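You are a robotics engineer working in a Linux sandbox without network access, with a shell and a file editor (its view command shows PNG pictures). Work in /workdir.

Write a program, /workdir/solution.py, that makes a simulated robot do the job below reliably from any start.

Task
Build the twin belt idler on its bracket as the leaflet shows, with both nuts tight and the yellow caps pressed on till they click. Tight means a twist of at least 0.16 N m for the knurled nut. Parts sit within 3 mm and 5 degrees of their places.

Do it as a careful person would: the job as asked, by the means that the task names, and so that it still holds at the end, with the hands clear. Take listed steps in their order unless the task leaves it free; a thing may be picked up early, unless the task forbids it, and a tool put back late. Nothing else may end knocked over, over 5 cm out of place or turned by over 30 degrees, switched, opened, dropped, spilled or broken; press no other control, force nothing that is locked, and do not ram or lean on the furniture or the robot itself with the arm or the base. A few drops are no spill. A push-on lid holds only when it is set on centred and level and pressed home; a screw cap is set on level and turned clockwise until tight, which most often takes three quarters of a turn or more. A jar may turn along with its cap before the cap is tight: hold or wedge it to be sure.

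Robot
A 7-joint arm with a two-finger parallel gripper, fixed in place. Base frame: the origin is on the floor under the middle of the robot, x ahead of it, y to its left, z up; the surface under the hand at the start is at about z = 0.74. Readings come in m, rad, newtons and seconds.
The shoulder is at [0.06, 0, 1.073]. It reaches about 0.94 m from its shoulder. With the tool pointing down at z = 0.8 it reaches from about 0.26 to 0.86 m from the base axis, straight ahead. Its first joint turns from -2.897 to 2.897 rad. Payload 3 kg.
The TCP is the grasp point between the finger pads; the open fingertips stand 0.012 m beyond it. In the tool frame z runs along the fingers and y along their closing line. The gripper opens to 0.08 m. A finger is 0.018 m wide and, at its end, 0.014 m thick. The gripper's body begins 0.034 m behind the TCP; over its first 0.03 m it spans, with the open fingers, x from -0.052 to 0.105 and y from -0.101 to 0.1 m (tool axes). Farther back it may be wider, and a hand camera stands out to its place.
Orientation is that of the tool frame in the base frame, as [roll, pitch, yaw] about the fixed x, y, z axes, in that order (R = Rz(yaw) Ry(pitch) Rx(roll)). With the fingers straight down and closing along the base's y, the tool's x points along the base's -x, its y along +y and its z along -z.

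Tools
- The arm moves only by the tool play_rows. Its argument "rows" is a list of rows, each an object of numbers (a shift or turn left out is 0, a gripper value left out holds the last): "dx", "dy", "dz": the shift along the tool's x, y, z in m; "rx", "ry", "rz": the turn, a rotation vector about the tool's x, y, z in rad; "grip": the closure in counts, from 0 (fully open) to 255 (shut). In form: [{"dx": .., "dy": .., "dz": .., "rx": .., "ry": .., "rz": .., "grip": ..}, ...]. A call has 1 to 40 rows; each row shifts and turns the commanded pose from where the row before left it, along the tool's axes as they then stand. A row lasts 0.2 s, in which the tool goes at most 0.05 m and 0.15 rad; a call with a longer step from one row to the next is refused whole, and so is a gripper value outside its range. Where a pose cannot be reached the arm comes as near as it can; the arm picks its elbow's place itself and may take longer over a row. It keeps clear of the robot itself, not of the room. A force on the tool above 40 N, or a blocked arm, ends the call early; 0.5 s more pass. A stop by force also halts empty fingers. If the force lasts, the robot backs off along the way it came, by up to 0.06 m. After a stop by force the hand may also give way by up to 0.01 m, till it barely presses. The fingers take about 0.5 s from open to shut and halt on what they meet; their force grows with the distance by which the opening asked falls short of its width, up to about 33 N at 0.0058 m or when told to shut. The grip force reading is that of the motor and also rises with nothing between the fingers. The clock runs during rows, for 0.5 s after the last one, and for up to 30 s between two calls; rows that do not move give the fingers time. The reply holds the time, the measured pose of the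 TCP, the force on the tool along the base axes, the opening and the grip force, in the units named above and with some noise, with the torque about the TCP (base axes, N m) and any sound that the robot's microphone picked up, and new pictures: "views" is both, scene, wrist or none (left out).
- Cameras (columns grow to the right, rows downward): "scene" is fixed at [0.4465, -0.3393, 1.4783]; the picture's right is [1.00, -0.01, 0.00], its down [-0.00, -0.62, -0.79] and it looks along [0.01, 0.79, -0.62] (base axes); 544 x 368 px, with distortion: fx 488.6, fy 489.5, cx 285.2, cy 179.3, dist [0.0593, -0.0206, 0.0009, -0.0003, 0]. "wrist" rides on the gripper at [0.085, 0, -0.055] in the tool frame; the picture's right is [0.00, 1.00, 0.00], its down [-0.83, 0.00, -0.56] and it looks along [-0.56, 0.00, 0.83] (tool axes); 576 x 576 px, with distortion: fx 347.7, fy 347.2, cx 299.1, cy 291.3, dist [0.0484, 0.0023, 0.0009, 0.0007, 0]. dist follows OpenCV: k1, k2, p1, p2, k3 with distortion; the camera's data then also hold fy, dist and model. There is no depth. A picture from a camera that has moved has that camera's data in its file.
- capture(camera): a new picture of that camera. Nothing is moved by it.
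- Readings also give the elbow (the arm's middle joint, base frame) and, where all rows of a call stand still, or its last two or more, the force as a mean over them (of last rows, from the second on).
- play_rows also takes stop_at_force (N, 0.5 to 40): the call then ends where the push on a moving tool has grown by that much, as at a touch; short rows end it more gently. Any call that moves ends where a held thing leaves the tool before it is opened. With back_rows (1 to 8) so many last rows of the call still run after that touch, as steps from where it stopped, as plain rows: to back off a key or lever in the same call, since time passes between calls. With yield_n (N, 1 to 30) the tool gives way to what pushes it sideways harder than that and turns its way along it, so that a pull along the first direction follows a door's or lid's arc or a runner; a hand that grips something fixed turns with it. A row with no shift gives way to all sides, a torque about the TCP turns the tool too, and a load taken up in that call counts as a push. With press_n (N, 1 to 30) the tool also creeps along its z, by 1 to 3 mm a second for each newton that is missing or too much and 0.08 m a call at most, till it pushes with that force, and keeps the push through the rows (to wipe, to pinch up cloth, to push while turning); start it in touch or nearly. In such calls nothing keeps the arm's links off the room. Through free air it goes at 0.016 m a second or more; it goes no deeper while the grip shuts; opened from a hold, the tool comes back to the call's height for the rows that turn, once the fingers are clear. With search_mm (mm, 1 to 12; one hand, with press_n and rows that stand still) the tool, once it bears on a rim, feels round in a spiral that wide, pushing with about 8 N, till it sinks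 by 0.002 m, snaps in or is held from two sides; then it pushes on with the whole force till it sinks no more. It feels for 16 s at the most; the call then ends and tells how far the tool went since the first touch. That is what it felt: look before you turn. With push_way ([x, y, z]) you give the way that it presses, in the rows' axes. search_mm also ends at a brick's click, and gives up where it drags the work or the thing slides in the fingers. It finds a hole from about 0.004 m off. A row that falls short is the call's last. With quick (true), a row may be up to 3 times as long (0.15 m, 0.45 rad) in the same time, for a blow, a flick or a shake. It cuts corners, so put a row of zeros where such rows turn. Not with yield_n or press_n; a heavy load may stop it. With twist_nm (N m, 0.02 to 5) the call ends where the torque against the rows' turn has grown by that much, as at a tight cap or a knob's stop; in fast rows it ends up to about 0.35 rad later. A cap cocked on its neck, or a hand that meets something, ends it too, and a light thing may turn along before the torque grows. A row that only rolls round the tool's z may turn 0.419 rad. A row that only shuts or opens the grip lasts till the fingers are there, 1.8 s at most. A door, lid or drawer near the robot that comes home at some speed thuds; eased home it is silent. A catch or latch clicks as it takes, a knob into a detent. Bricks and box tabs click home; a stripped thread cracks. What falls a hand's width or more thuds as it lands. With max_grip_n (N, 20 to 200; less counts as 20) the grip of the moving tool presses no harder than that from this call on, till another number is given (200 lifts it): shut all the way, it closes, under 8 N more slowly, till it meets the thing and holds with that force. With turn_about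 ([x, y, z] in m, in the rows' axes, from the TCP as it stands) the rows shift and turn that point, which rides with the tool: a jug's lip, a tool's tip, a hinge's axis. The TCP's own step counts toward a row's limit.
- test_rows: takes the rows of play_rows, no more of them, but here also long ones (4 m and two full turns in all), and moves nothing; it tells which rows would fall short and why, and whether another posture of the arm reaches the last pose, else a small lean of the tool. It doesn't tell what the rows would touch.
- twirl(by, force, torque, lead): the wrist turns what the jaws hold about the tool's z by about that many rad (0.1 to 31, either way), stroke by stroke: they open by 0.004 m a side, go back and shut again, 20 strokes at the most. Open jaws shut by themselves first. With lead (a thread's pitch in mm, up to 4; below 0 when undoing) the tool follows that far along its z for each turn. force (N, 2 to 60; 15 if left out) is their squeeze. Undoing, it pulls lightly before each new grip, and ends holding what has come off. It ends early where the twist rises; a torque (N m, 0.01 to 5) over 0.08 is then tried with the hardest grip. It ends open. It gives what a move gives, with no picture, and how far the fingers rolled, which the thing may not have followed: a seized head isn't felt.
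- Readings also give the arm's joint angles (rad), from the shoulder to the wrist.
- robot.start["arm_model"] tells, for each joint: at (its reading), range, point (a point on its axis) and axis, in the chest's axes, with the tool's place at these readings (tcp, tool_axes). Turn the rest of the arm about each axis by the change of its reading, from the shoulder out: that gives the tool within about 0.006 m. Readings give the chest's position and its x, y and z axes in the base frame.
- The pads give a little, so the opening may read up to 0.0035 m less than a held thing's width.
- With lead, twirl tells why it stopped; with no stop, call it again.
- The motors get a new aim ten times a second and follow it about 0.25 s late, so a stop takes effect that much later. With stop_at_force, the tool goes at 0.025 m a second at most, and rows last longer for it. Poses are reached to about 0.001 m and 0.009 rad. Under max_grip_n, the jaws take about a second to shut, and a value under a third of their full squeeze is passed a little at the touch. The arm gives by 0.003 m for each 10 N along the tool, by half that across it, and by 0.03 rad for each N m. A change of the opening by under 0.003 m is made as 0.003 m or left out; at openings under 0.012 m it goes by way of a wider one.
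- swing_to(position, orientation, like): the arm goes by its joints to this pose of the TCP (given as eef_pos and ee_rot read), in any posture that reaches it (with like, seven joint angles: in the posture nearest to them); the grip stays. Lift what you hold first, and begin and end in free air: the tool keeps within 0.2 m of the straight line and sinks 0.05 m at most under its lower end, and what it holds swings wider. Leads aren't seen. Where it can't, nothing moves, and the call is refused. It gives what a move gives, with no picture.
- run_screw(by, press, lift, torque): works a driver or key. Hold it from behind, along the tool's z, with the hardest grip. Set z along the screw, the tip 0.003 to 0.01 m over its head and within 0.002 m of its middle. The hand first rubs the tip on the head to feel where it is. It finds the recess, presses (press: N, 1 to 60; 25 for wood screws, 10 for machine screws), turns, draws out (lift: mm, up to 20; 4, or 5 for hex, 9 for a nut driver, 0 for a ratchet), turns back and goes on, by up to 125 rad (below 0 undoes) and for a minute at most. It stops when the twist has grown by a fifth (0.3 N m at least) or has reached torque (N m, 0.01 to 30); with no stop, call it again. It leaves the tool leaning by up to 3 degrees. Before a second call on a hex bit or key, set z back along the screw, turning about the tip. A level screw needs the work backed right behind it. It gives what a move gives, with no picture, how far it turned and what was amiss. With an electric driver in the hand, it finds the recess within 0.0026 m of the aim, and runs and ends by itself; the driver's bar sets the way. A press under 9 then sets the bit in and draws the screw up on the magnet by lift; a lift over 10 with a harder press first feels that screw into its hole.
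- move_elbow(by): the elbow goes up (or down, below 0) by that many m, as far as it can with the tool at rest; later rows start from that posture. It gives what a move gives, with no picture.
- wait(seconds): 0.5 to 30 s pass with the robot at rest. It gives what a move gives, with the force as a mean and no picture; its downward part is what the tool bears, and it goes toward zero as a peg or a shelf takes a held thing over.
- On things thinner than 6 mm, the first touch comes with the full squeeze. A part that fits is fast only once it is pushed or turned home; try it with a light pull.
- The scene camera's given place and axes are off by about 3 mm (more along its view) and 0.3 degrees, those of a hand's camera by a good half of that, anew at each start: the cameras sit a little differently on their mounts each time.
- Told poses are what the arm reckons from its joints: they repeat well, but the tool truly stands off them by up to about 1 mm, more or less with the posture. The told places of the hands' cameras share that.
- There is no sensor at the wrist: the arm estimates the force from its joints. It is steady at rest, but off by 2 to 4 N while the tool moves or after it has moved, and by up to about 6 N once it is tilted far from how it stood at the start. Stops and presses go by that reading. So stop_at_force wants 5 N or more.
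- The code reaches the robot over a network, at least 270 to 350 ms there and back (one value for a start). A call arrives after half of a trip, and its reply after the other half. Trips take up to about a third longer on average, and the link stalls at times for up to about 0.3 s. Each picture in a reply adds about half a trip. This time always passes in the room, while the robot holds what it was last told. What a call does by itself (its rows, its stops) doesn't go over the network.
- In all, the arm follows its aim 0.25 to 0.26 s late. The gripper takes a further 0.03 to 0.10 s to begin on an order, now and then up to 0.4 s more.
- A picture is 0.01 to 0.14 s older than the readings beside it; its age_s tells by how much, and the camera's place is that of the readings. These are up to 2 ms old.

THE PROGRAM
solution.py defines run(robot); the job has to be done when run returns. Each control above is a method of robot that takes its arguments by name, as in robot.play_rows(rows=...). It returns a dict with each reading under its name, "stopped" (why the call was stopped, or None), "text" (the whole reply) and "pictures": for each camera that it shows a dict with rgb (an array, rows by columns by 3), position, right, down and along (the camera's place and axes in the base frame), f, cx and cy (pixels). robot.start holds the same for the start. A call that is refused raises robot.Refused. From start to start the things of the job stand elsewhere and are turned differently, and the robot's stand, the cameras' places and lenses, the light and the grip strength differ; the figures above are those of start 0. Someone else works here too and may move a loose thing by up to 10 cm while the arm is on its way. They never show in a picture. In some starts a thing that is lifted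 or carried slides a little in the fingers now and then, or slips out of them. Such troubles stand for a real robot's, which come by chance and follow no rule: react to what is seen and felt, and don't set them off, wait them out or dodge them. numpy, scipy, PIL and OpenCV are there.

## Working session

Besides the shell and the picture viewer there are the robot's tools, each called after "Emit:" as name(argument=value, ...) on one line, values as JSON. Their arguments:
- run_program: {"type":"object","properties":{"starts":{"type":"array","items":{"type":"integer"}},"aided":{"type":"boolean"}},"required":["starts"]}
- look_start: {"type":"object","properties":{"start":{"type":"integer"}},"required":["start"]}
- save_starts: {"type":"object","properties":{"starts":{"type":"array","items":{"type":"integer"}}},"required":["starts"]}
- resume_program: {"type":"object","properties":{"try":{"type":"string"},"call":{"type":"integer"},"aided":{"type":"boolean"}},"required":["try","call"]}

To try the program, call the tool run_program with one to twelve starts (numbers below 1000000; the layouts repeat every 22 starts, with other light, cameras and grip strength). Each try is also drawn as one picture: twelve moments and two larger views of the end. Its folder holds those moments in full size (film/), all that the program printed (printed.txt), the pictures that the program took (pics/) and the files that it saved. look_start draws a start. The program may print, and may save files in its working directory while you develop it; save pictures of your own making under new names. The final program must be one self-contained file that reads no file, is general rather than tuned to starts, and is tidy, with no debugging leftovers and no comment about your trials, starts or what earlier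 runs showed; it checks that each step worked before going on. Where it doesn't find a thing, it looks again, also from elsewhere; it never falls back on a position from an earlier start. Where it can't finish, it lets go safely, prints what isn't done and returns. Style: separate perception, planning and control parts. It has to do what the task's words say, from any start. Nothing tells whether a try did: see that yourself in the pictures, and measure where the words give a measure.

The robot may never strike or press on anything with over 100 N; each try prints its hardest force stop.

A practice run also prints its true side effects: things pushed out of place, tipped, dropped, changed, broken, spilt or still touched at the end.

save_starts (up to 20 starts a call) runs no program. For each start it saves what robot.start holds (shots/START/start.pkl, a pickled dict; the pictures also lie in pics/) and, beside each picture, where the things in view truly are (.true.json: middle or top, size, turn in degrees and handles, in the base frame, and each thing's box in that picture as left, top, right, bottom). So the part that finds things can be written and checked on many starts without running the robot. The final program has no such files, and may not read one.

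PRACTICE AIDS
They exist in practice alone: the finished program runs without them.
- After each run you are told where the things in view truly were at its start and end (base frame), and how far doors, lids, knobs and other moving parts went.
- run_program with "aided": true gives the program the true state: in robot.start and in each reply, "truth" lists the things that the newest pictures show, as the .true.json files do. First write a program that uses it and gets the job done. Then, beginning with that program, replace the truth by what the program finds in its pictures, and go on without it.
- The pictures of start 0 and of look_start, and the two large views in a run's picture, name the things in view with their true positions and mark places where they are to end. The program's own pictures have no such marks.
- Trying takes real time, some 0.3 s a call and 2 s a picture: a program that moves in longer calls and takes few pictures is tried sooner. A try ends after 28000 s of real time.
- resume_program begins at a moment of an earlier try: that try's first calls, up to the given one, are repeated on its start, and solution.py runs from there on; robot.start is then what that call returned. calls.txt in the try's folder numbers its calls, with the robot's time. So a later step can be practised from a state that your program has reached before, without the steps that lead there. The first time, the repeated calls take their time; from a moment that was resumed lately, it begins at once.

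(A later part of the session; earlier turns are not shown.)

```bash
cd /workdir && wc -l src/*.py && cat dev/clean.sh && cat src/00_model.py
```

```text
  281 src/00_model.py
  249 src/10_view.py
  329 src/20_parts.py
  300 src/30_plan.py
  166 src/40_arm.py
  433 src/50_job.py
 1758 total
#!/bin/bash
cd /workdir && cat src/*.py | grep -v '^\s*\(dbg\|tag\)(' > ${1:-solution.py} && python3 -c "import ast;ast.parse(open('${1:-solution.py}').read())"
"""Build the twin belt idler on its bracket, in the order of the leaflet.

The file has five parts: the model (what the things and the hand measure),
perception, planning, control, and the job that ties them together.
Lengths are in metres and angles in radians.
"""
from contextlib import suppress
from dataclasses import dataclass, field, replace
from functools import cached_property
from itertools import product

import cv2
import numpy as np
from scipy.optimize import least_squares
from scipy.spatial.transform import Rotation

# =============================================================================
# Model
# =============================================================================

MM = 0.001
UP = np.array([0.0, 0.0, 1.0])
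ROUGH_TABLE_Z = 0.74
CARD_HEIGHT = 8 * MM

# The bracket's frame: origin in the middle of the plate's top, x away from the
# label, y to the left of someone who reads it.
PLATE_HEIGHT = 22 * MM
PLATE_HALF = np.array([32, 114.1]) * MM
FIXTURE_HEIGHT = 6 * MM
FIXTURE_HALF = np.array([52, 134]) * MM
SLABS = (PLATE_HALF, 0.0), (FIXTURE_HALF, FIXTURE_HEIGHT - PLATE_HEIGHT)    # with the heights of their tops
HOLE_Y, HOLE_RADIUS = 94 * MM, 10.2 * MM
STUD_Y, STUD_RADIUS, STUD_TOP = 42 * MM, 6 * MM, 76 * MM
LEFT, RIGHT = 1, -1


def unit(v):
    return v / np.linalg.norm(v, axis=-1, keepdims=True)


def turn(vector):
    """The rotation matrix of a rotation vector."""
    return Rotation.from_rotvec(vector).as_matrix()


def wrap(angle):
    return (angle + np.pi) % (2 * np.pi) - np.pi


def level(angle):
    """The level unit vector that has this bearing."""
    return np.array([np.cos(angle), np.sin(angle), 0.0])


def lattice(*ticks):
    """All the points that have these coordinates."""
    return np.stack(np.meshgrid(*ticks, indexing="ij"), -1).reshape(-1, len(ticks))


@dataclass(frozen=True)
class Bracket:
    origin: np.ndarray
    yaw: float

    def point(self, x, y, z=0.0):
        return self.origin + turn(self.yaw * UP) @ [x, y, z]

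    @property
    def table_z(self):
        return self.origin[2] - PLATE_HEIGHT

    @cached_property
    def surface(self):
        """Points all over the tops of the plate and of the fixture under it."""
        tops = [lattice(*(np.linspace(-half, half, round(half / (3 * MM))) for half in halves), [z])
                for halves, z in SLABS]
        return self.origin + np.vstack(tops) @ turn(self.yaw * UP).T


@dataclass(frozen=True, eq=False)
class Kind:
    """A kind of round part, standing the right way up."""
    name: str
    colour: str
    drums: np.ndarray   # (radius, bottom, top) of each cylinder it is made of, from the foot up
    rims: np.ndarray    # (radius, height) of each circle that shows on its top, the outermost first
    bore: float         # radius of the hole in its top
    hold: float         # height of the fingers' lowest edge above its foot

    @property
    def height(self):
        return self.drums[-1, 2]

    @property
    def radius(self):
        return self.drums[:, 0].max()

    @property
    def width(self):
        """Its width where it is gripped."""
        return 2 * self.drums[-1, 0]

    @cached_property
    def surface(self):
        return np.vstack([drum_surface(*drum) for drum in self.drums])


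def drum_surface(radius, bottom, top):
    """Points all over a cylinder's side and top."""
    rings = [(radius, z) for z in np.linspace(bottom, top, 2 + int((top - bottom) / (6 * MM)))]
    rings += [(inner, top) for inner in np.arange(radius - 5 * MM, 0, -5 * MM)]
    return np.array([r * level(angle) + z * UP for r, z in rings for angle in np.arange(16) * np.pi / 8])


def kind_in_mm(name, colour, drums, rims, bore, hold):
    return Kind(name, colour, np.array(drums) * MM, np.array(rims) * MM, bore * MM, hold * MM)


MOUNT = kind_in_mm("rubber mount", "black", [(9.3, 0, 12), (15, 12, 21)], [(14.9, 20.7), (7.1, 21)], 6.2, 10)
LINER = kind_in_mm("liner", "yellow", [(5.5, 0, 18), (11, 18, 26)], [(10.8, 25.7), (3.9, 24.9)], 3.9, 15)
SPACER = kind_in_mm("spacer", "yellow", [(12, 0, 10)], [(12, 9.6), (6.3, 9.5)], 6.3, 2.5)
BEARING = kind_in_mm("bearing", "red", [(16, 0, 10)], [(16, 9.5), (13.7, 9.6), (8.9, 9.7), (6.3, 9.5)], 6.3, 2.5)
TUBE = kind_in_mm("tube", "steel", [(9, 0, 14)], [(9, 13.6), (6.3, 13.5)], 6.3, 4)
PLAIN_PULLEY = kind_in_mm("plain pulley", "steel", [(28, 0, 32)], [(28, 31.6), (16.2, 31)], 16.2, 21)
RIBBED_PULLEY = kind_in_mm("ribbed pulley", "black", [(28, 0, 3), (26, 3, 29), (28, 29, 32)],
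                           [(28, 31.6), (16.2, 31)], 16.2, 21)
SHIELD = kind_in_mm("shield", "steel", [(23, 0, 2), (12, 2.7, 10)], [(12, 9.6), (6.3, 9.5)], 6.3, 4.5)
NUT = kind_in_mm("nut", "black", [(15, 1.2, 12)], [(14.9, 11.3), (5.3, 11.4)], 5.3, 3)
CAP = kind_in_mm("cap", "yellow", [(9, 0, 15)], [(9, 12.7), (6.9, 15)], 0, 5)
KINDS = (MOUNT, LINER, SPACER, BEARING, TUBE, PLAIN_PULLEY, RIBBED_PULLEY, SHIELD, NUT, CAP)
REVERSIBLE = (SPACER, BEARING, TUBE, PLAIN_PULLEY, RIBBED_PULLEY, NUT)     # the same either way up


@dataclass(frozen=True, eq=False)
class Part:
    kind: Kind
    foot: np.ndarray    # the middle of its underside
    score: float = 1.0  # how well pictures bear it out
    looks: int = 0      # how many pictures show it
    axes: np.ndarray = field(default_factory=lambda: np.eye(3))
    among: tuple = ()   # drums on the same axis that hide some of it
    squash: float = 0.0  # the share by which a grip narrows it along its y

    @classmethod
    def around(cls, kind, middle, axis):
        """The part that has its middle there and its top towards axis."""
        axes = turn(np.arccos(np.clip(axis[2], -1, 1)) * level(np.arctan2(axis[1], axis[0]) + np.pi / 2))
        return cls(kind, middle - kind.height / 2 * axis, axes=axes)

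    def placed(self, points):
        return self.foot + points @ self.axes.T

    @property
    def middle(self):
        return self.placed(self.kind.height / 2 * UP)

    @property
    def axis(self):
        return self.axes[:, 2]

    @property
    def tilt(self):
        return np.arccos(np.clip(self.axis[2], -1, 1))

    @property
    def surface(self):
        return self.placed(self.kind.surface)

    @property
    def lowest(self):
        return self.surface[:, 2].min()


@dataclass(frozen=True)
class Step:
    """A part and its seat on the bracket."""
    kind: Kind
    y: float
    seat: float         # height of its foot above the plate once it is fitted
    entry: float        # height at which its foot meets the stud or the hole

    @property
    def in_hole(self):
        return abs(self.y) == HOLE_Y

    def __str__(self):
        return f"{'left' if self.y > 0 else 'right'} {self.kind.name}"


# The leaflet's steps.
STEPS = [Step(kind, side * y, seat * MM, entry * MM) for left, right, y, seat, entry in [
    (MOUNT, MOUNT, HOLE_Y, -12, 0), (LINER, LINER, HOLE_Y, -9, 9),
    (SPACER, SPACER, STUD_Y, 0, 76), (BEARING, BEARING, STUD_Y, 10, 76), (TUBE, TUBE, STUD_Y, 20, 76),
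    (PLAIN_PULLEY, RIBBED_PULLEY, STUD_Y, 11, 76), (BEARING, BEARING, STUD_Y, 34, 76),
    (SHIELD, SHIELD, STUD_Y, 44, 76), (NUT, NUT, STUD_Y, 54.5, 76), (CAP, CAP, STUD_Y, 66.5, 76),
] for kind, side in ((left, LEFT), (right, RIGHT))]
UNFASTENED = {NUT: 65.1 * MM, CAP: 70 * MM}     # heights of their feet when they are just set on
THREAD_ANGLE = 12 * np.pi                       # from there to the nut's seat
THREAD_LEAD = 1.5 * MM / (2 * np.pi)
TIGHT = 0.16                                    # N m


def number_of(kind, things):
    """How many of these parts or steps are of the kind."""
    return sum(thing.kind is kind for thing in things)


LEAFLET_WIDTH, LEAFLET_HEIGHT, LEAFLET_SLOPE = 0.43, 0.28, 0.33


@dataclass(frozen=True)
class Leaflet:
    foot: np.ndarray    # the middle of its lower edge
    yaw: float          # the bearing it leans back to

    @cached_property
    def surface(self):
        half = LEAFLET_WIDTH / 2 + 10 * MM
        paper = lattice([0.0], np.arange(-half, half, 8 * MM), np.arange(0, LEAFLET_HEIGHT, 8 * MM))
        paper[:, 0] += LEAFLET_SLOPE * paper[:, 2]
        return self.foot + paper @ turn(self.yaw * UP).T


SHOULDER = np.array([0.06, 0.0, 1.073])
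FULL_OPENING, FINGER_TIP, FINGER_HALF_WIDTH = 80 * MM, 12 * MM, 9 * MM


def bearing(point):
    """The bearing of a point from the shoulder."""
    return np.arctan2(point[1] - SHOULDER[1], point[0] - SHOULDER[0])


def distance(point):
    """The level distance of a point from the shoulder."""
    return np.linalg.norm((point - SHOULDER)[:2])


def finger_boxes(opening):
    """Both fingers as (low corner, high corner) boxes in the tool's frame."""
    one = np.array([[(-9, 0, -6), (9, 15, 12)], [(-10, 6, -15), (10, 22, -6)], [(-10, 10, -34), (10, 28, -15)]]) * MM
    one = one + [0, opening / 2, 0]
    return np.vstack([one, np.sort(one * [1, -1, 1], axis=1)])


# The gripper's body in two tiers, its plug, the camera, the camera's stalk and the wrist.
BODY_BOXES = np.array([[(-23, -101, -60), (23, 101, -34)], [(-32, -104, -100), (32, 104, -60)],
                       [(-53, -16, -81), (-29, 16, -44)], [(73, -13, -84), (110, 13, -49)],
                       [(30, -8, -100), (80, 8, -66)], [(-50, -50, -300), (50, 50, -100)]]) * MM


@dataclass(frozen=True)
class Pose:
    """A pose of the hand with its closing line level.

    heading is the bearing of the camera's side of the hand, counted on past a
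    full turn as the wrist winds up; a positive lean lifts that side.
    """
    tcp: np.ndarray
    heading: float
    lean: float = 0.0

    @property
    def axes(self):
        return turn(self.heading * UP) @ turn([0, -self.lean, 0]) @ np.diag([1.0, -1.0, -1.0])

    @property
    def wind(self):
        """The heading, counted from the arm's bearing."""
        return self.heading - bearing(self.tcp)

    def resembles(self, other):
        return np.linalg.norm(self.tcp - other.tcp) < 10 * MM and abs(self.axes - other.axes).max() < 0.25

    def shifted(self, by):
        return replace(self, tcp=self.tcp + by)

    def at_height(self, z):
        return replace(self, tcp=np.r_[self.tcp[:2], z])
```

```bash
cd /workdir && cat src/10_view.py
```

```text
# =============================================================================
# Perception
# =============================================================================

WHITE = 200.0


class View:
    """A picture and its camera. mount corrects the camera's told place and axes."""

    def __init__(self, picture, mount=np.zeros(6)):
        self.rgb = picture["rgb"].astype(np.float32)
        self.rgb *= WHITE / white_level(self.rgb)
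        self.matrix = np.array([[picture["f"], 0, picture["cx"]],
                                [0, picture.get("fy", picture["f"]), picture["cy"]], [0, 0, 1.0]])
        self.distortion = np.array(picture.get("dist", np.zeros(5)), float)
        left, _, right = np.linalg.svd(np.column_stack([picture[k] for k in ("right", "down", "along")]))
        self.told_eye, self.told_axes = np.array(picture["position"], float), left @ right
        self.hidden = np.zeros(self.rgb.shape[:2], np.uint8)
        self.remount(mount)

    @cached_property
    def grain(self):
        return edge_grain(self.rgb)

    def remount(self, mount):
        self.eye = self.told_eye + self.told_axes @ mount[:3]
        self.axes = self.told_axes @ turn(mount[3:])
        return self

    def project(self, points):
        local = (points - self.eye) @ self.axes
        depth = np.maximum(local[..., 2], 0.01)
        x, y = local[..., 0] / depth, local[..., 1] / depth
        k1, k2, p1, p2, k3 = self.distortion
        r2 = np.minimum(x * x + y * y, 2.0)
        gain = 1 + r2 * (k1 + r2 * (k2 + r2 * k3))
        bent = np.stack([x * gain + 2 * p1 * x * y + p2 * (r2 + 2 * x * x),
                         y * gain + 2 * p2 * x * y + p1 * (r2 + 2 * y * y)], -1)
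        return bent * self.matrix.diagonal()[:2] + self.matrix[:2, 2]

    def on_plane(self, pixels, z):
        """Where the rays of these pixels meet the level plane at height z."""
        flat = cv2.undistortPoints(np.array(pixels, float).reshape(-1, 1, 2), self.matrix, self.distortion)
        rays = np.c_[flat[:, 0], np.ones(len(flat))] @ self.axes.T
        return self.eye + rays * ((z - self.eye[2]) / np.minimum(rays[:, 2], -0.05))[:, None]

    def contains(self, pixels, margin=3):
        size = np.array(self.rgb.shape[1::-1])
        return ((pixels > margin) & (pixels < size - 1 - margin)).all(-1)

    def hide(self, corners):
        """Mark what a convex body with these corners covers."""
        hull = cv2.convexHull(self.project(corners).round().astype(np.int32))
        cv2.fillConvexPoly(self.hidden, hull, 1)
        cv2.polylines(self.hidden, [hull], True, 1, 5)

    def hide_fingers(self, tcp, axes, opening):
        for box in finger_boxes(opening):
            self.hide(tcp + lattice(*box.T) @ axes.T)

    def explain(self, outlines):
        """Take these known outlines, and all long straight edges, out of what the picture offers for matching."""
        edges = cv2.Canny(cv2.convertScaleAbs(cv2.GaussianBlur(self.rgb, (0, 0), 0.8)), 25, 60)
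        straight = cv2.HoughLinesP(edges, 1, np.pi / 360, 45, minLineLength=70, maxLineGap=3)
        dashes = [] if straight is None else list(straight.reshape(-1, 2, 2))
        for points, tangents in outlines:
            ends = [self.project(points + end * tangents) for end in (-2 * MM, 2 * MM)]
            dashes += list(np.stack(ends, 1).round().astype(np.int32))
        self.grain[cv2.polylines(np.zeros_like(self.hidden), dashes, False, 1, 3) > 0] = 0

    def sees(self, points):
        pixels = self.project(points)
        return self.contains(pixels) & (sample(self.hidden, pixels, cv2.INTER_NEAREST) == 0)

    def trace(self, points, tangents):
        """The pixels of points on curves, and the curves' unit normals in the picture."""
        pixels = self.project(points)
        along = unit(self.project(points + 0.1 * MM * tangents) - pixels + 1e-9)
        return pixels, along[..., ::-1] * [1, -1]

    def nearest_edges(self, points, tangents, reach):
        """Search across the curves for edges: their pixels, their normals, and which were found."""
        pixels, normals = self.trace(points, tangents)
        offsets = np.arange(-reach - 1, reach + 1.01, 0.25)
        across = pixels[:, None] + offsets[:, None] * normals[:, None]
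        along = (normals[:, ::-1] * [1, -1])[:, None]
        profile = np.mean([sample(self.rgb, across + s * along, cv2.INTER_CUBIC) for s in (-1.5, -0.5, 0.5, 1.5)], 0)
        slope = np.linalg.norm(profile[:, 8:] - profile[:, :-8], axis=2)
        before, here, after, offsets = slope[:, :-2], slope[:, 1:-1], slope[:, 2:], offsets[5:-5]
        merit = ((here >= before) & (here >= after) & (here > 8)) * np.sqrt(here) * np.exp(-(offsets / reach) ** 2)
        best = np.arange(len(pixels)), merit.argmax(1)
        bend = before[best] - 2 * here[best] + after[best] - 1e-6
        shift = offsets[best[1]] + 0.125 * np.clip((before[best] - after[best]) / bend, -1, 1)
        return pixels + shift[:, None] * normals, normals, (merit[best] > 0) & self.contains(pixels, reach + 2)

    def misfit(self, points, edges):
        """How many pixels these points lie off the edges that were found for them."""
        pixels, normals, found = edges
        return ((self.project(points) - pixels) * normals).sum(1)[found]


def sample(image, pixels, interpolation=cv2.INTER_LINEAR):
    """The picture's values at an array of pixels of any shape."""
    flat = pixels.reshape(-1, 2).astype(np.float32)
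    grid = np.resize(flat, (len(flat) // 1024 + 1, 1024, 2))
    values = cv2.remap(image, grid, None, interpolation).reshape(grid.size // 2, -1)
    return values[:len(flat)].reshape(pixels.shape[:-1] + image.shape[2:])


def is_red(rgb):
    red, green, blue = np.moveaxis(rgb, -1, 0)
    return (red > 1.35 * green + 6) & (red > 1.25 * blue + 6) & (green - blue < 0.4 * (red - blue))


def is_yellow(rgb):
    red, green, blue = np.moveaxis(rgb, -1, 0)
    return (green > 1.25 * blue + 8) & (red > 0.9 * green) & (green - blue > 0.45 * (red - blue))


def is_black(rgb):
    return rgb.max(-1) < 0.42 * WHITE


def is_steel(rgb):
    return (rgb.min(-1) > 0.3 * WHITE) & (rgb.max(-1) < 1.35 * rgb.min(-1))


def is_table(rgb):
    return rgb[..., 2] > 1.3 * rgb[..., 0]


def white_level(rgb):
    """The tone of white paper. The table's tone tells it where the paper is burnt out or out of view."""
    grey, table = rgb.mean(2), is_table(rgb)
    return max(np.percentile(grey, 97), 2.1 * np.median(grey[table]) if table.mean() > 0.1 else 60.0)


COLOURS = {"red": is_red, "yellow": is_yellow, "black": is_black, "steel": is_steel}


def circle(radius, z, count, centre=(0.0, 0.0)):
    """Points and tangents of a level circle."""
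    angle = (np.arange(count) + 0.5) * 2 * np.pi / count
    cos, sin = np.cos(angle), np.sin(angle)
    return np.c_[centre[0] + radius * cos, centre[1] + radius * sin, np.full(count, z)], np.c_[-sin, cos, 0 * cos]


def line(start, end, count):
    """Points and tangents of a straight line."""
    start, end = np.array(start, float), np.array(end, float)
    return start + np.outer((np.arange(count) + 0.5) / count, end - start), np.tile(unit(end - start), (count, 1))


def joined(curves):
    return tuple(np.vstack(column) for column in zip(*curves))


# ----- the bracket -----------------------------------------------------------

def spot_brackets(view):
    """Red patches that may be the fixture, as (rough bracket, whether it is seen whole); likeliest first."""
    smooth = cv2.GaussianBlur(view.rgb, (0, 0), 0.8)
    red = is_red(smooth)
    count, labels = cv2.connectedComponents(cv2.dilate(red.astype(np.uint8), np.ones((5, 5))))
    yellow = np.argwhere(is_yellow(smooth))[:, ::-1]
    plate_z = ROUGH_TABLE_Z + PLATE_HEIGHT
    yellow = view.on_plane(yellow, plate_z) if len(yellow) else np.zeros((0, 3))
    spots = []
    for label in range(1, count):
        pixels = np.argwhere(red & (labels == label))[:, ::-1]
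        if len(pixels) < 60:
            continue
        patch = view.on_plane(pixels, ROUGH_TABLE_Z + FIXTURE_HEIGHT)
        centre, size, angle = cv2.minAreaRect(patch[:, :2].astype(np.float32))
        origin, yaw = np.r_[centre, plate_z], np.radians(angle) + (np.pi / 2 if size[0] > size[1] else 0)
        local = (yellow - origin) @ turn(yaw * UP)
        tag = local[(abs(local[:, 0]) < 45 * MM) & (abs(local[:, 1]) < 35 * MM), 0]
        if len(tag) > 8 and np.median(tag) > 0:
            yaw += np.pi
        error = abs(np.sort(size) - 2 * FIXTURE_HALF).max() + (0.05 if len(tag) <= 8 else 0)
        if 0.08 < max(size) < 0.4 and 0.3 < np.linalg.norm(centre) < 1.0:
            spots.append((error, Bracket(origin, yaw)))
    return [(bracket, error < 20 * MM) for error, bracket in sorted(spots, key=lambda spot: spot[0])]


def _plate_curves():
    x, y = PLATE_HALF
    return joined([line([x, -y, 0], [x, y, 0], 40), line([-x, -y, 0], [-x, y, 0], 40),
                   line([-x, y, 0], [x, y, 0], 20), line([-x, -y, 0], [x, -y, 0], 20),
                   line([-17.8 * MM, -29 * MM, 0], [-17.8 * MM, 29 * MM, 0], 12),
                   line([-31 * MM, 30.1 * MM, 0], [-19 * MM, 30.1 * MM, 0], 5),
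                   line([-31 * MM, -30.1 * MM, 0], [-19 * MM, -30.1 * MM, 0], 5),
                   circle(HOLE_RADIUS, 0, 24, (0, HOLE_Y)), circle(HOLE_RADIUS, 0, 24, (0, -HOLE_Y))])


PLATE_CURVES = _plate_curves()


def plate_outline(bracket):
    """The edges of the plate's top, its label and its holes."""
    axes = turn(bracket.yaw * UP)
    return bracket.origin + PLATE_CURVES[0] @ axes.T, PLATE_CURVES[1] @ axes.T


def softened(misfit, scale):
    """Residuals whose squares add up to a Cauchy loss, so that stray edges count little."""
    return np.sign(misfit) * scale * np.sqrt(np.log1p((misfit / scale) ** 2))


def fit_bracket(view, guess, spread, reaches):
    """Fit the plate to one picture. Gives the bracket and the share of its visible edges that match."""
    spread = np.array([spread, spread, spread, 8 * spread])
    step, bracket = np.zeros(4), guess

    def moved(step):
        return Bracket(guess.origin + step[:3] * spread[:3], guess.yaw + step[3] * spread[3])

    for reach in reaches:
        points, tangents = plate_outline(bracket)
        seen = view.sees(points)
        if seen.sum() < 20:
            return guess, 0.0
        edges = view.nearest_edges(points[seen], tangents[seen], reach)
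        step = least_squares(lambda s: np.r_[softened(view.misfit(plate_outline(moved(s))[0][seen], edges),
                                                      reach / 5), 0.7 * s], step).x
        bracket = moved(step)
    return bracket, (abs(view.misfit(plate_outline(bracket)[0][seen], edges)) < 0.7).sum() / seen.sum()


def calibrate(sightings):
    """The hand camera's mount that makes all (view, bracket) sightings agree, and that bracket."""
    measured = []
    for view, bracket in sightings:
        points, tangents = plate_outline(bracket)
        seen = view.sees(points)
        measured.append((view, seen, view.nearest_edges(points[seen], tangents[seen], 2.5)))

    def residuals(x, scale):
        points = plate_outline(Bracket(x[6:9], x[9]))[0]
        misfits = [view.remount(x[:6]).misfit(points[seen], edges) for view, seen, edges in measured]
        return np.r_[softened(np.concatenate(misfits), scale), x[:3] / MM, x[3:6] / 0.002]

    x = np.r_[np.zeros(6), sightings[0][1].origin, sightings[0][1].yaw]
    for scale in (5.0, 0.5):
        x = least_squares(residuals, x, x_scale=MM, args=(scale,)).x
    return x[:6], Bracket(x[6:9], x[9]), np.median(abs(residuals(x, 5.0)))
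```

```bash
cd /workdir && cat src/20_parts.py
```

```text
# ----- the leaflet and the cards ---------------------------------------------

def find_leaflet(views, bracket):
    """The leaflet's foot is the line behind the bracket along which the table gives way to white paper."""
    cell, reach = 4 * MM, 0.45
    along, behind = np.arange(-reach, reach, cell), np.arange(0.04, 0.3, cell)
    span, best = round(LEAFLET_WIDTH / cell), (0.0, None)
    for yaw in bracket.yaw + np.radians(np.arange(-30, 31)):
        grid = (bracket.point(0, 0, -PLATE_HEIGHT) + behind[:, None, None] * level(yaw)
                + along[:, None] * level(yaw + np.pi / 2))
        votes, looks = 0.0, 1e-6
        for view in views:
            paper, seen = sample(view.rgb, view.project(grid))[..., 0] > 0.58 * WHITE, view.sees(grid)
            seen = seen[2:] & seen[:-2]
            votes, looks = votes + (seen & paper[2:] & ~paper[:-2]), looks + seen
        share = cv2.blur(votes / looks, (span, 1), borderType=cv2.BORDER_CONSTANT)
        i, j = np.unravel_index(share.argmax(), share.shape)
        if share[i, j] > best[0]:
            best = share[i, j], Leaflet(grid[i + 1, j], yaw)
    return best[1] if best[0] > 0.35 else None


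def find_cards(views, bracket):
    """Points all over the kits' cards: the places at their height where no picture shows the table."""
    ticks = np.arange(-0.55, 0.55, 6 * MM)
    grid = bracket.point(0, 0, CARD_HEIGHT - PLATE_HEIGHT) + lattice(ticks, ticks, [0.0]).reshape(len(ticks), -1, 3)
    seen = np.array([view.sees(grid) for view in views])
    table = np.array([is_table(sample(cv2.blur(view.rgb, (3, 3)), view.project(grid))) for view in views])
    raised = (seen.any(0) & ~(seen & table).any(0)).astype(np.uint8)
    return grid[cv2.morphologyEx(raised, cv2.MORPH_OPEN, np.ones((3, 3))) > 0]


# ----- the loose parts -------------------------------------------------------

CHAMFER, CAP_SOCKET = 0.5 * MM, 5.3 * MM


def part_outline(part, eye, flank_points=5):
    """Points and tangents of the edges that an eye sees of a part, in the part's own frame."""
    kind, eye = part.kind, (eye - part.foot) @ part.axes
    brim = kind.rims[:, 1].min()
    if kind in REVERSIBLE and eye[2] < 0:
        points, tangents = part_outline(Part(kind, np.zeros(3)), kind.height * UP - eye, flank_points)
        return kind.height * UP - points, tangents
    curves = [circle(radius, z, 40) for radius, z in [*kind.rims, (kind.bore or CAP_SOCKET, CHAMFER)]]
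    away, towards = np.hypot(*eye[:2]), np.arctan2(eye[1], eye[0])
    for radius, bottom, top in kind.drums:
        if top - bottom > 2.5 * MM:
            curves.append(circle(radius, bottom + CHAMFER, 40))
        if top < kind.height:
            curves.append(circle(radius, top, 40))
        if away > radius and top - bottom > 5 * MM:
            for side in (LEFT, RIGHT):
                flank = radius * level(towards + side * np.arccos(radius / away))
                curves.append(line(flank + bottom * UP, flank + min(top, brim) * UP, flank_points))
    points, tangents = joined(curves)
    x, y, z = (points + np.arange(1, 60, 1.5)[:, None, None] * MM * unit(eye - points)).T
    off_axis = np.hypot(x, y)
    walls = [(kind.bore + 0.1 * MM, radius, bottom + CHAMFER, min(top, brim)) for radius, bottom, top in kind.drums]
    covered = np.any([(off_axis >= inner) & (off_axis < outer - 0.2 * MM) & (z > bottom) & (z < top)
                      for inner, outer, bottom, top in walls + [(0.0, *drum) for drum in part.among]], (0, 2))
    return points[~covered] * [1 + 0.6 * part.squash, 1 - part.squash, 1], tangents[~covered]


def placed_outline(part, eye):
    """The same edges in the base frame, thinned out so that the eye sees their points evenly spread."""
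    points, tangents = part_outline(part, eye, 12)
    points, ray = part.placed(points), unit(part.middle - eye)
    across = np.linalg.svd(ray[None])[2][1:].T
    cells = np.floor((points - part.middle) @ across / (part.kind.radius / 7))
    kept = np.unique(cells @ [1, 1000], return_index=True)[1]
    return points[kept], tangents[kept] @ part.axes.T


def leeway(shifts, tilts=(0.0, 0.0), axes=np.eye(3)):
    """How far a part may be off, as rows of (shift, turn): in mm along the axes, and about the first two."""
    return np.block([[(axes * shifts * MM).T, np.zeros((3, 3))], [np.zeros((2, 3)), (axes[:, :2] * tilts).T]])


ON_ITS_FLOOR, ON_ITS_STUD, ANYHOW = leeway((3, 3, 0.3)), leeway((0.5, 0.5, 2)), leeway((3, 3, 3), (0.2, 0.2))
LEVEL_WAYS = np.eye(3)[:2]


def shifts_along(ways, reach, pitch=0.3 * MM):
    """A grid of shifts along these ways."""
    return lattice(*[np.arange(-reach, reach, pitch)] * len(ways)) @ ways


def agreement(view, part, shifts):
    """For each shift of the part, how well the picture's edges agree with its outline, in all directions; at most 1."""
    points, tangents = placed_outline(part, view.eye)
    seen = view.sees(points)
    if seen.mean() < 0.5:
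        return np.zeros(len(shifts))
    expected = doubled(*view.trace(points[seen], tangents[seen])[1].T)
    matches = (sample(view.grain, view.project(points[seen] + shifts[:, None])) * expected).sum(2)
    one_sided = np.linalg.norm(matches @ (expected - expected.mean(0)), axis=1) / seen.sum()
    return (matches.mean(1) - 0.5 * one_sided) * variety(expected)


def variety(grain):
    """1 for edges that run in all directions, down to 0 for parallel ones."""
    return min(1.0, 2.2 * (1 - np.linalg.norm(grain.mean(0))))


def likeliest(parts, count=None):
    return sorted(parts, key=lambda part: -part.score)[:count]


def best_shifted(views, part, shifts):
    """The part at the shift that agrees best with the pictures; small shifts are preferred."""
    scores, lengths = np.mean([agreement(view, part, shifts) for view in views], 0), np.linalg.norm(shifts, axis=1)
    best = np.argmax(scores - 0.1 * lengths / lengths.max())
    return replace(part, foot=part.foot + shifts[best], score=scores[best])


def fit_part(views, guess, freedoms, reaches):
    """Fit a part to pictures, searching ever more narrowly for its edges."""
    outlines = [part_outline(guess, view.eye) for view in views]
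    middle = guess.kind.height / 2 * UP

    def moved(step):
        change = step @ freedoms
        axes = turn(change[3:]) @ guess.axes
        return replace(guess, foot=guess.placed(middle) + change[:3] - axes @ middle, axes=axes)

    def residuals(step, measured, scale):
        part = moved(step)
        misfits = [view.misfit(part.placed(points), edges) for view, points, edges in measured]
        return np.r_[softened(np.concatenate(misfits), scale), step]

    step, part = np.zeros(len(freedoms)), guess
    for reach in reaches:
        measured = []
        for view, (points, tangents) in zip(views, outlines):
            seen = view.sees(part.placed(points))
            if seen.mean() > 0.5:
                edges = view.nearest_edges(part.placed(points[seen]), tangents[seen] @ part.axes.T, reach)
                measured.append((view, points[seen], edges))
        if not measured:
            return replace(guess, score=0.0, looks=0)
        step = least_squares(residuals, step, args=(measured, reach / 4), ftol=1e-3).x
        part = moved(step)
    return replace(part, score=np.mean([likeness(view, part) for view, _, _ in measured]), looks=len(measured))


def pixels_apart(view, part, other):
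    """How far the outlines of two fits of one part lie apart in the picture."""
    points = part_outline(part, view.eye)[0]
    return np.linalg.norm(view.project(part.placed(points)) - view.project(other.placed(points)), axis=1).mean()


def likeness(view, part):
    """How well the picture's edges and colour bear out the part, from 0 to 1."""
    kind, facing = part.kind, unit(view.eye - part.middle) @ part.axis

    def colours(points):
        return sample(view.rgb, view.project(points[view.sees(points)]))

    radii = [(kind.width / 2 + kind.bore) / 2]
    if kind is CAP:
        radii = np.array([1, 3, 5] if facing > 0 else [3, 6.5, 7.5]) * MM
    face = colours(part.placed(joined(circle(radius, kind.height * (facing > 0), 24) for radius in radii)[0]))
    if len(face) < 6:
        return 0.0
    hollow = np.percentile(face[:, 0], 10) < 0.7 * np.median(face[:, 0])
    if kind is CAP and abs(facing) > 0.4 and hollow == (facing > 0):
        return 0.0
    coloured = COLOURS[kind.colour](face if part.tilt < 1 or kind is BEARING else colours(part.surface))
    return max(agreement(view, part, np.zeros((1, 3)))[0], 0.0) * min(1.0, 2 * coloured.mean())


def doubled(x, y):
    """Vectors with twice the angle, so that an edge counts the same whichever side is the darker."""
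    return np.stack([x * x - y * y, 2 * x * y], -1)


def edge_grain(rgb):
    """The doubled direction of the edge at each pixel; its length goes from 0 to 1 with the edge's contrast."""
    tone = cv2.GaussianBlur(np.sqrt(rgb), (0, 0), 0.8)
    dx, dy = (cv2.Scharr(tone, cv2.CV_32F, *order) / 32 for order in ((1, 0), (0, 1)))
    return doubled(dx, dy).sum(2) / ((dx * dx + dy * dy).sum(2) + 0.03)[..., None]


def spot_tops(view, floor):
    """(kind, pixel) for each place where the picture shows the rings and the colour of that kind's top."""
    cell = (view.eye[2] - floor) / 280
    ticks = np.arange(-320, 320) * cell
    grid = view.on_plane([view.matrix[:2, 2]], floor) + np.dstack(np.meshgrid(ticks, ticks, [0.0]))
    pixels = view.project(grid)
    plan = sample(view.rgb, pixels)
    grain = edge_grain(plan) * view.sees(grid)[..., None]

    def along_ring(image, radius, weight=lambda x, y: 1.0):
        x, y = np.meshgrid(*[np.arange(-round(radius) - 2, round(radius) + 3.0)] * 2)
        ring = np.maximum(0, 1 - abs(np.hypot(x, y) - radius))
        return cv2.filter2D(image.astype(np.float32), -1, ring * weight(x / radius, y / radius) / ring.sum())

    def roundness(radius):
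        return sum(along_ring(grain[..., i], radius, lambda x, y: doubled(x, y)[..., i]) for i in (0, 1))

    spots = []
    for kind in KINDS:
        scale = (view.eye[2] - floor) / (view.eye[2] - floor - kind.height) / cell
        radii = [kind.radius - CHAMFER] if kind is CAP else kind.rims[:, 0]
        colour = along_ring(COLOURS[kind.colour](plan), scale * (kind.width / 2 + kind.bore) / 2)
        score = np.mean([roundness(scale * radius) for radius in radii], 0) * np.minimum(1, 2 * colour)
        peaks = (score == cv2.dilate(score, np.ones((15, 15)))) & (score > 0.3)
        spots += [(kind, pixel) for pixel in pixels[peaks][np.argsort(-score[peaks])[:10]]]
    return spots


def card_round(view, point, radius):
    """Whether a kit's white card, rather than the table, shows on a circle round the point."""
    ring = circle(radius, point[2], 24, point)[0]
    colours = sample(view.rgb, view.project(ring[view.sees(ring)]))
    return is_steel(colours).sum() >= is_table(colours).sum()


def find_parts(views, floors, may_stand, least_score):
    """The kits' upright parts in these pictures. Where two claim the same pixels, the better match has them."""
    claims = []
    for view in views:
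        for kind, pixel in spot_tops(view, floors[0]):
            on_card, on_table = (view.on_plane([pixel], floor + kind.height)[0] - kind.height * UP for floor in floors)
            guess = Part(kind, on_card if card_round(view, on_card, kind.radius + 6 * MM) else on_table)
            known = any(claim.kind is kind and np.linalg.norm(claim.foot - guess.foot) < 2 * MM for claim in claims)
            if not known and may_stand(guess.foot) and likeness(view, guess) > 0.7 * least_score:
                claims.append(fit_part(views, guess, ON_ITS_FLOOR, (3, 2)))
    parts = []
    for claim in likeliest(claims):
        wanted = number_of(claim.kind, parts) < number_of(claim.kind, STEPS)
        if wanted and claim.score > least_score and not any(overlap(views, claim, part) for part in parts):
            parts.append(claim)
    return parts


def overlap(views, claim, part):
    """Whether two parts would stand in each other, or a view shows the claim's top within the part."""
    top = claim.placed(claim.kind.height * UP)
    for view in views:
        hull = cv2.convexHull(view.project(part.surface).astype(np.float32))
        if view.sees(top[None])[0] and cv2.pointPolygonTest(hull, tuple(map(float, view.project(top))), False) > 0:
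            return True
    return np.linalg.norm((claim.foot - part.foot)[:2]) < 0.8 * (claim.kind.radius + part.kind.radius)


# ----- parts that have strayed -----------------------------------------------

def directions(count):
    """Unit vectors spread evenly over the sphere, from straight up to straight down."""
    return [np.sqrt(1 - z * z) * level(2.39996 * i) + z * UP for i, z in enumerate(np.linspace(1, -1, count))]


def ways_to_lie(kind):
    """The directions that a part's axis may have."""
    return [axis for axis in directions(140) if axis[2] > -0.1 or kind not in REVERSIBLE]


def spot_strays(view, kind, point):
    """Ways for a part to lie near the point and at its height, matched tile by tile against the picture."""
    tile, guesses = 96, []
    grain, colour = cv2.GaussianBlur(view.grain, (0, 0), 1.0), COLOURS[kind.colour](view.rgb).astype(np.float32)
    for centre in product(*(range(tile // 2, size, tile) for size in view.rgb.shape[1::-1])):
        middle = view.on_plane([centre], point[2])[0]
        if np.linalg.norm(middle - point) > 0.22:
            continue
        half = int(abs(view.project(middle + kind.radius * np.array(directions(20))) - centre).max() * 1.6) + 2
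        window = np.dstack(np.meshgrid(*[np.arange(tile + 2 * half) - tile // 2 - half] * 2)) + centre
        patch = sample(grain, window) * (sample(view.hidden, window) == 0)[..., None]
        coloured = np.minimum(1, 8 * cv2.blur(sample(colour, window), (half, half))[half:-half, half:-half])
        in_tile = []
        for axis in ways_to_lie(kind) if coloured.max() > 0.5 else ():
            part = Part.around(kind, middle, axis)
            pixels, normals = view.trace(*placed_outline(part, view.eye))
            if variety(doubled(*normals.T)) < 1:
                continue
            stencil = np.zeros((2 * half + 1, 2 * half + 1, 2), np.float32)
            cells = np.clip((pixels - centre).round().astype(int) + half, 0, 2 * half)
            np.add.at(stencil, tuple(cells.T[::-1]), doubled(*normals.T) / len(pixels))
            _, score, _, peak = cv2.minMaxLoc(cv2.matchTemplate(patch, stencil, cv2.TM_CCORR) * coloured)
            found = view.on_plane([window[peak[1] + half, peak[0] + half]], point[2])[0]
            in_tile.append(replace(Part.around(kind, found, axis), score=score))
        guesses += likeliest(in_tile, 8)
    return likeliest(guesses, 32)


def closeness(view, part):
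    """The share of the part's outline that has an edge of the picture right on it."""
    points, tangents = placed_outline(part, view.eye)
    return (abs(view.misfit(points, view.nearest_edges(points, tangents, 2))) < 0.8).sum() / len(points)


def fit_stray(views, guess, freedoms):
    """Fit a rough guess. Its score also counts how closely the edges lie, since shading can mimic an outline."""
    part = fit_part(views, fit_part(views, guess, freedoms, (3,)), freedoms, (2, 2))
    close = [closeness(view, part) for view in views if view.sees(part.surface).mean() > 0.5]
    return replace(part, score=(part.score + min(np.mean(close), 2 * part.score)) / 2 if len(close) > 1 else 0.0)


def find_stray(views, kind, point, may_lie):
    """The best match in the pictures for a part near a point of the table that may lie in any way, on anything."""
    def fitted(guesses):
        return list(filter(may_lie, (fit_stray(views, guess, ANYHOW) for guess in guesses)))

    def evidence(part):
        """A match counts more where its outline is long and where the part would rest on flat ground."""
        length = sum(len(placed_outline(part, view.eye)[0]) for view in views)
        afloat = abs(part.lowest - point[2] - np.array([0.0, CARD_HEIGHT, PLATE_HEIGHT])).min()
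        return part.score * length ** 0.3 * (1.12 if abs(np.sin(2 * part.tilt)) < 0.25 and afloat < 2 * MM else 1.0)

    guesses = []
    for view in views:
        for guess in spot_strays(view, kind, point + 20 * MM * UP):
            ray = view.eye - guess.middle
            guesses.append(best_shifted(views, guess, np.outer(np.arange(-17, 65, 1.5) * MM, ray / ray[2])))
    fits = fitted(likeliest(filter(may_lie, guesses), 10))
    if not fits:
        return None
    middle, shifts = max(fits, key=evidence).middle, shifts_along(np.eye(3), 9 * MM, 1.5 * MM)
    turned = [best_shifted(views, Part.around(kind, middle, axis), shifts) for axis in ways_to_lie(kind)]
    of_each_tilt = [max(turned[i:i + 12], key=evidence) for i in range(0, len(turned), 12)]
    on_its_side = likeliest([best_shifted(views, Part.around(kind, middle, level(angle)), shifts)
                             for angle in np.arange(0, 2 * np.pi, 0.2)], 4)
    best = max(fits + fitted(of_each_tilt + on_its_side), key=evidence)
    upright = fit_stray(views, turned[0], leeway((3, 3, 3)))
    return upright if evidence(upright) > 0.95 * evidence(best) else best
```

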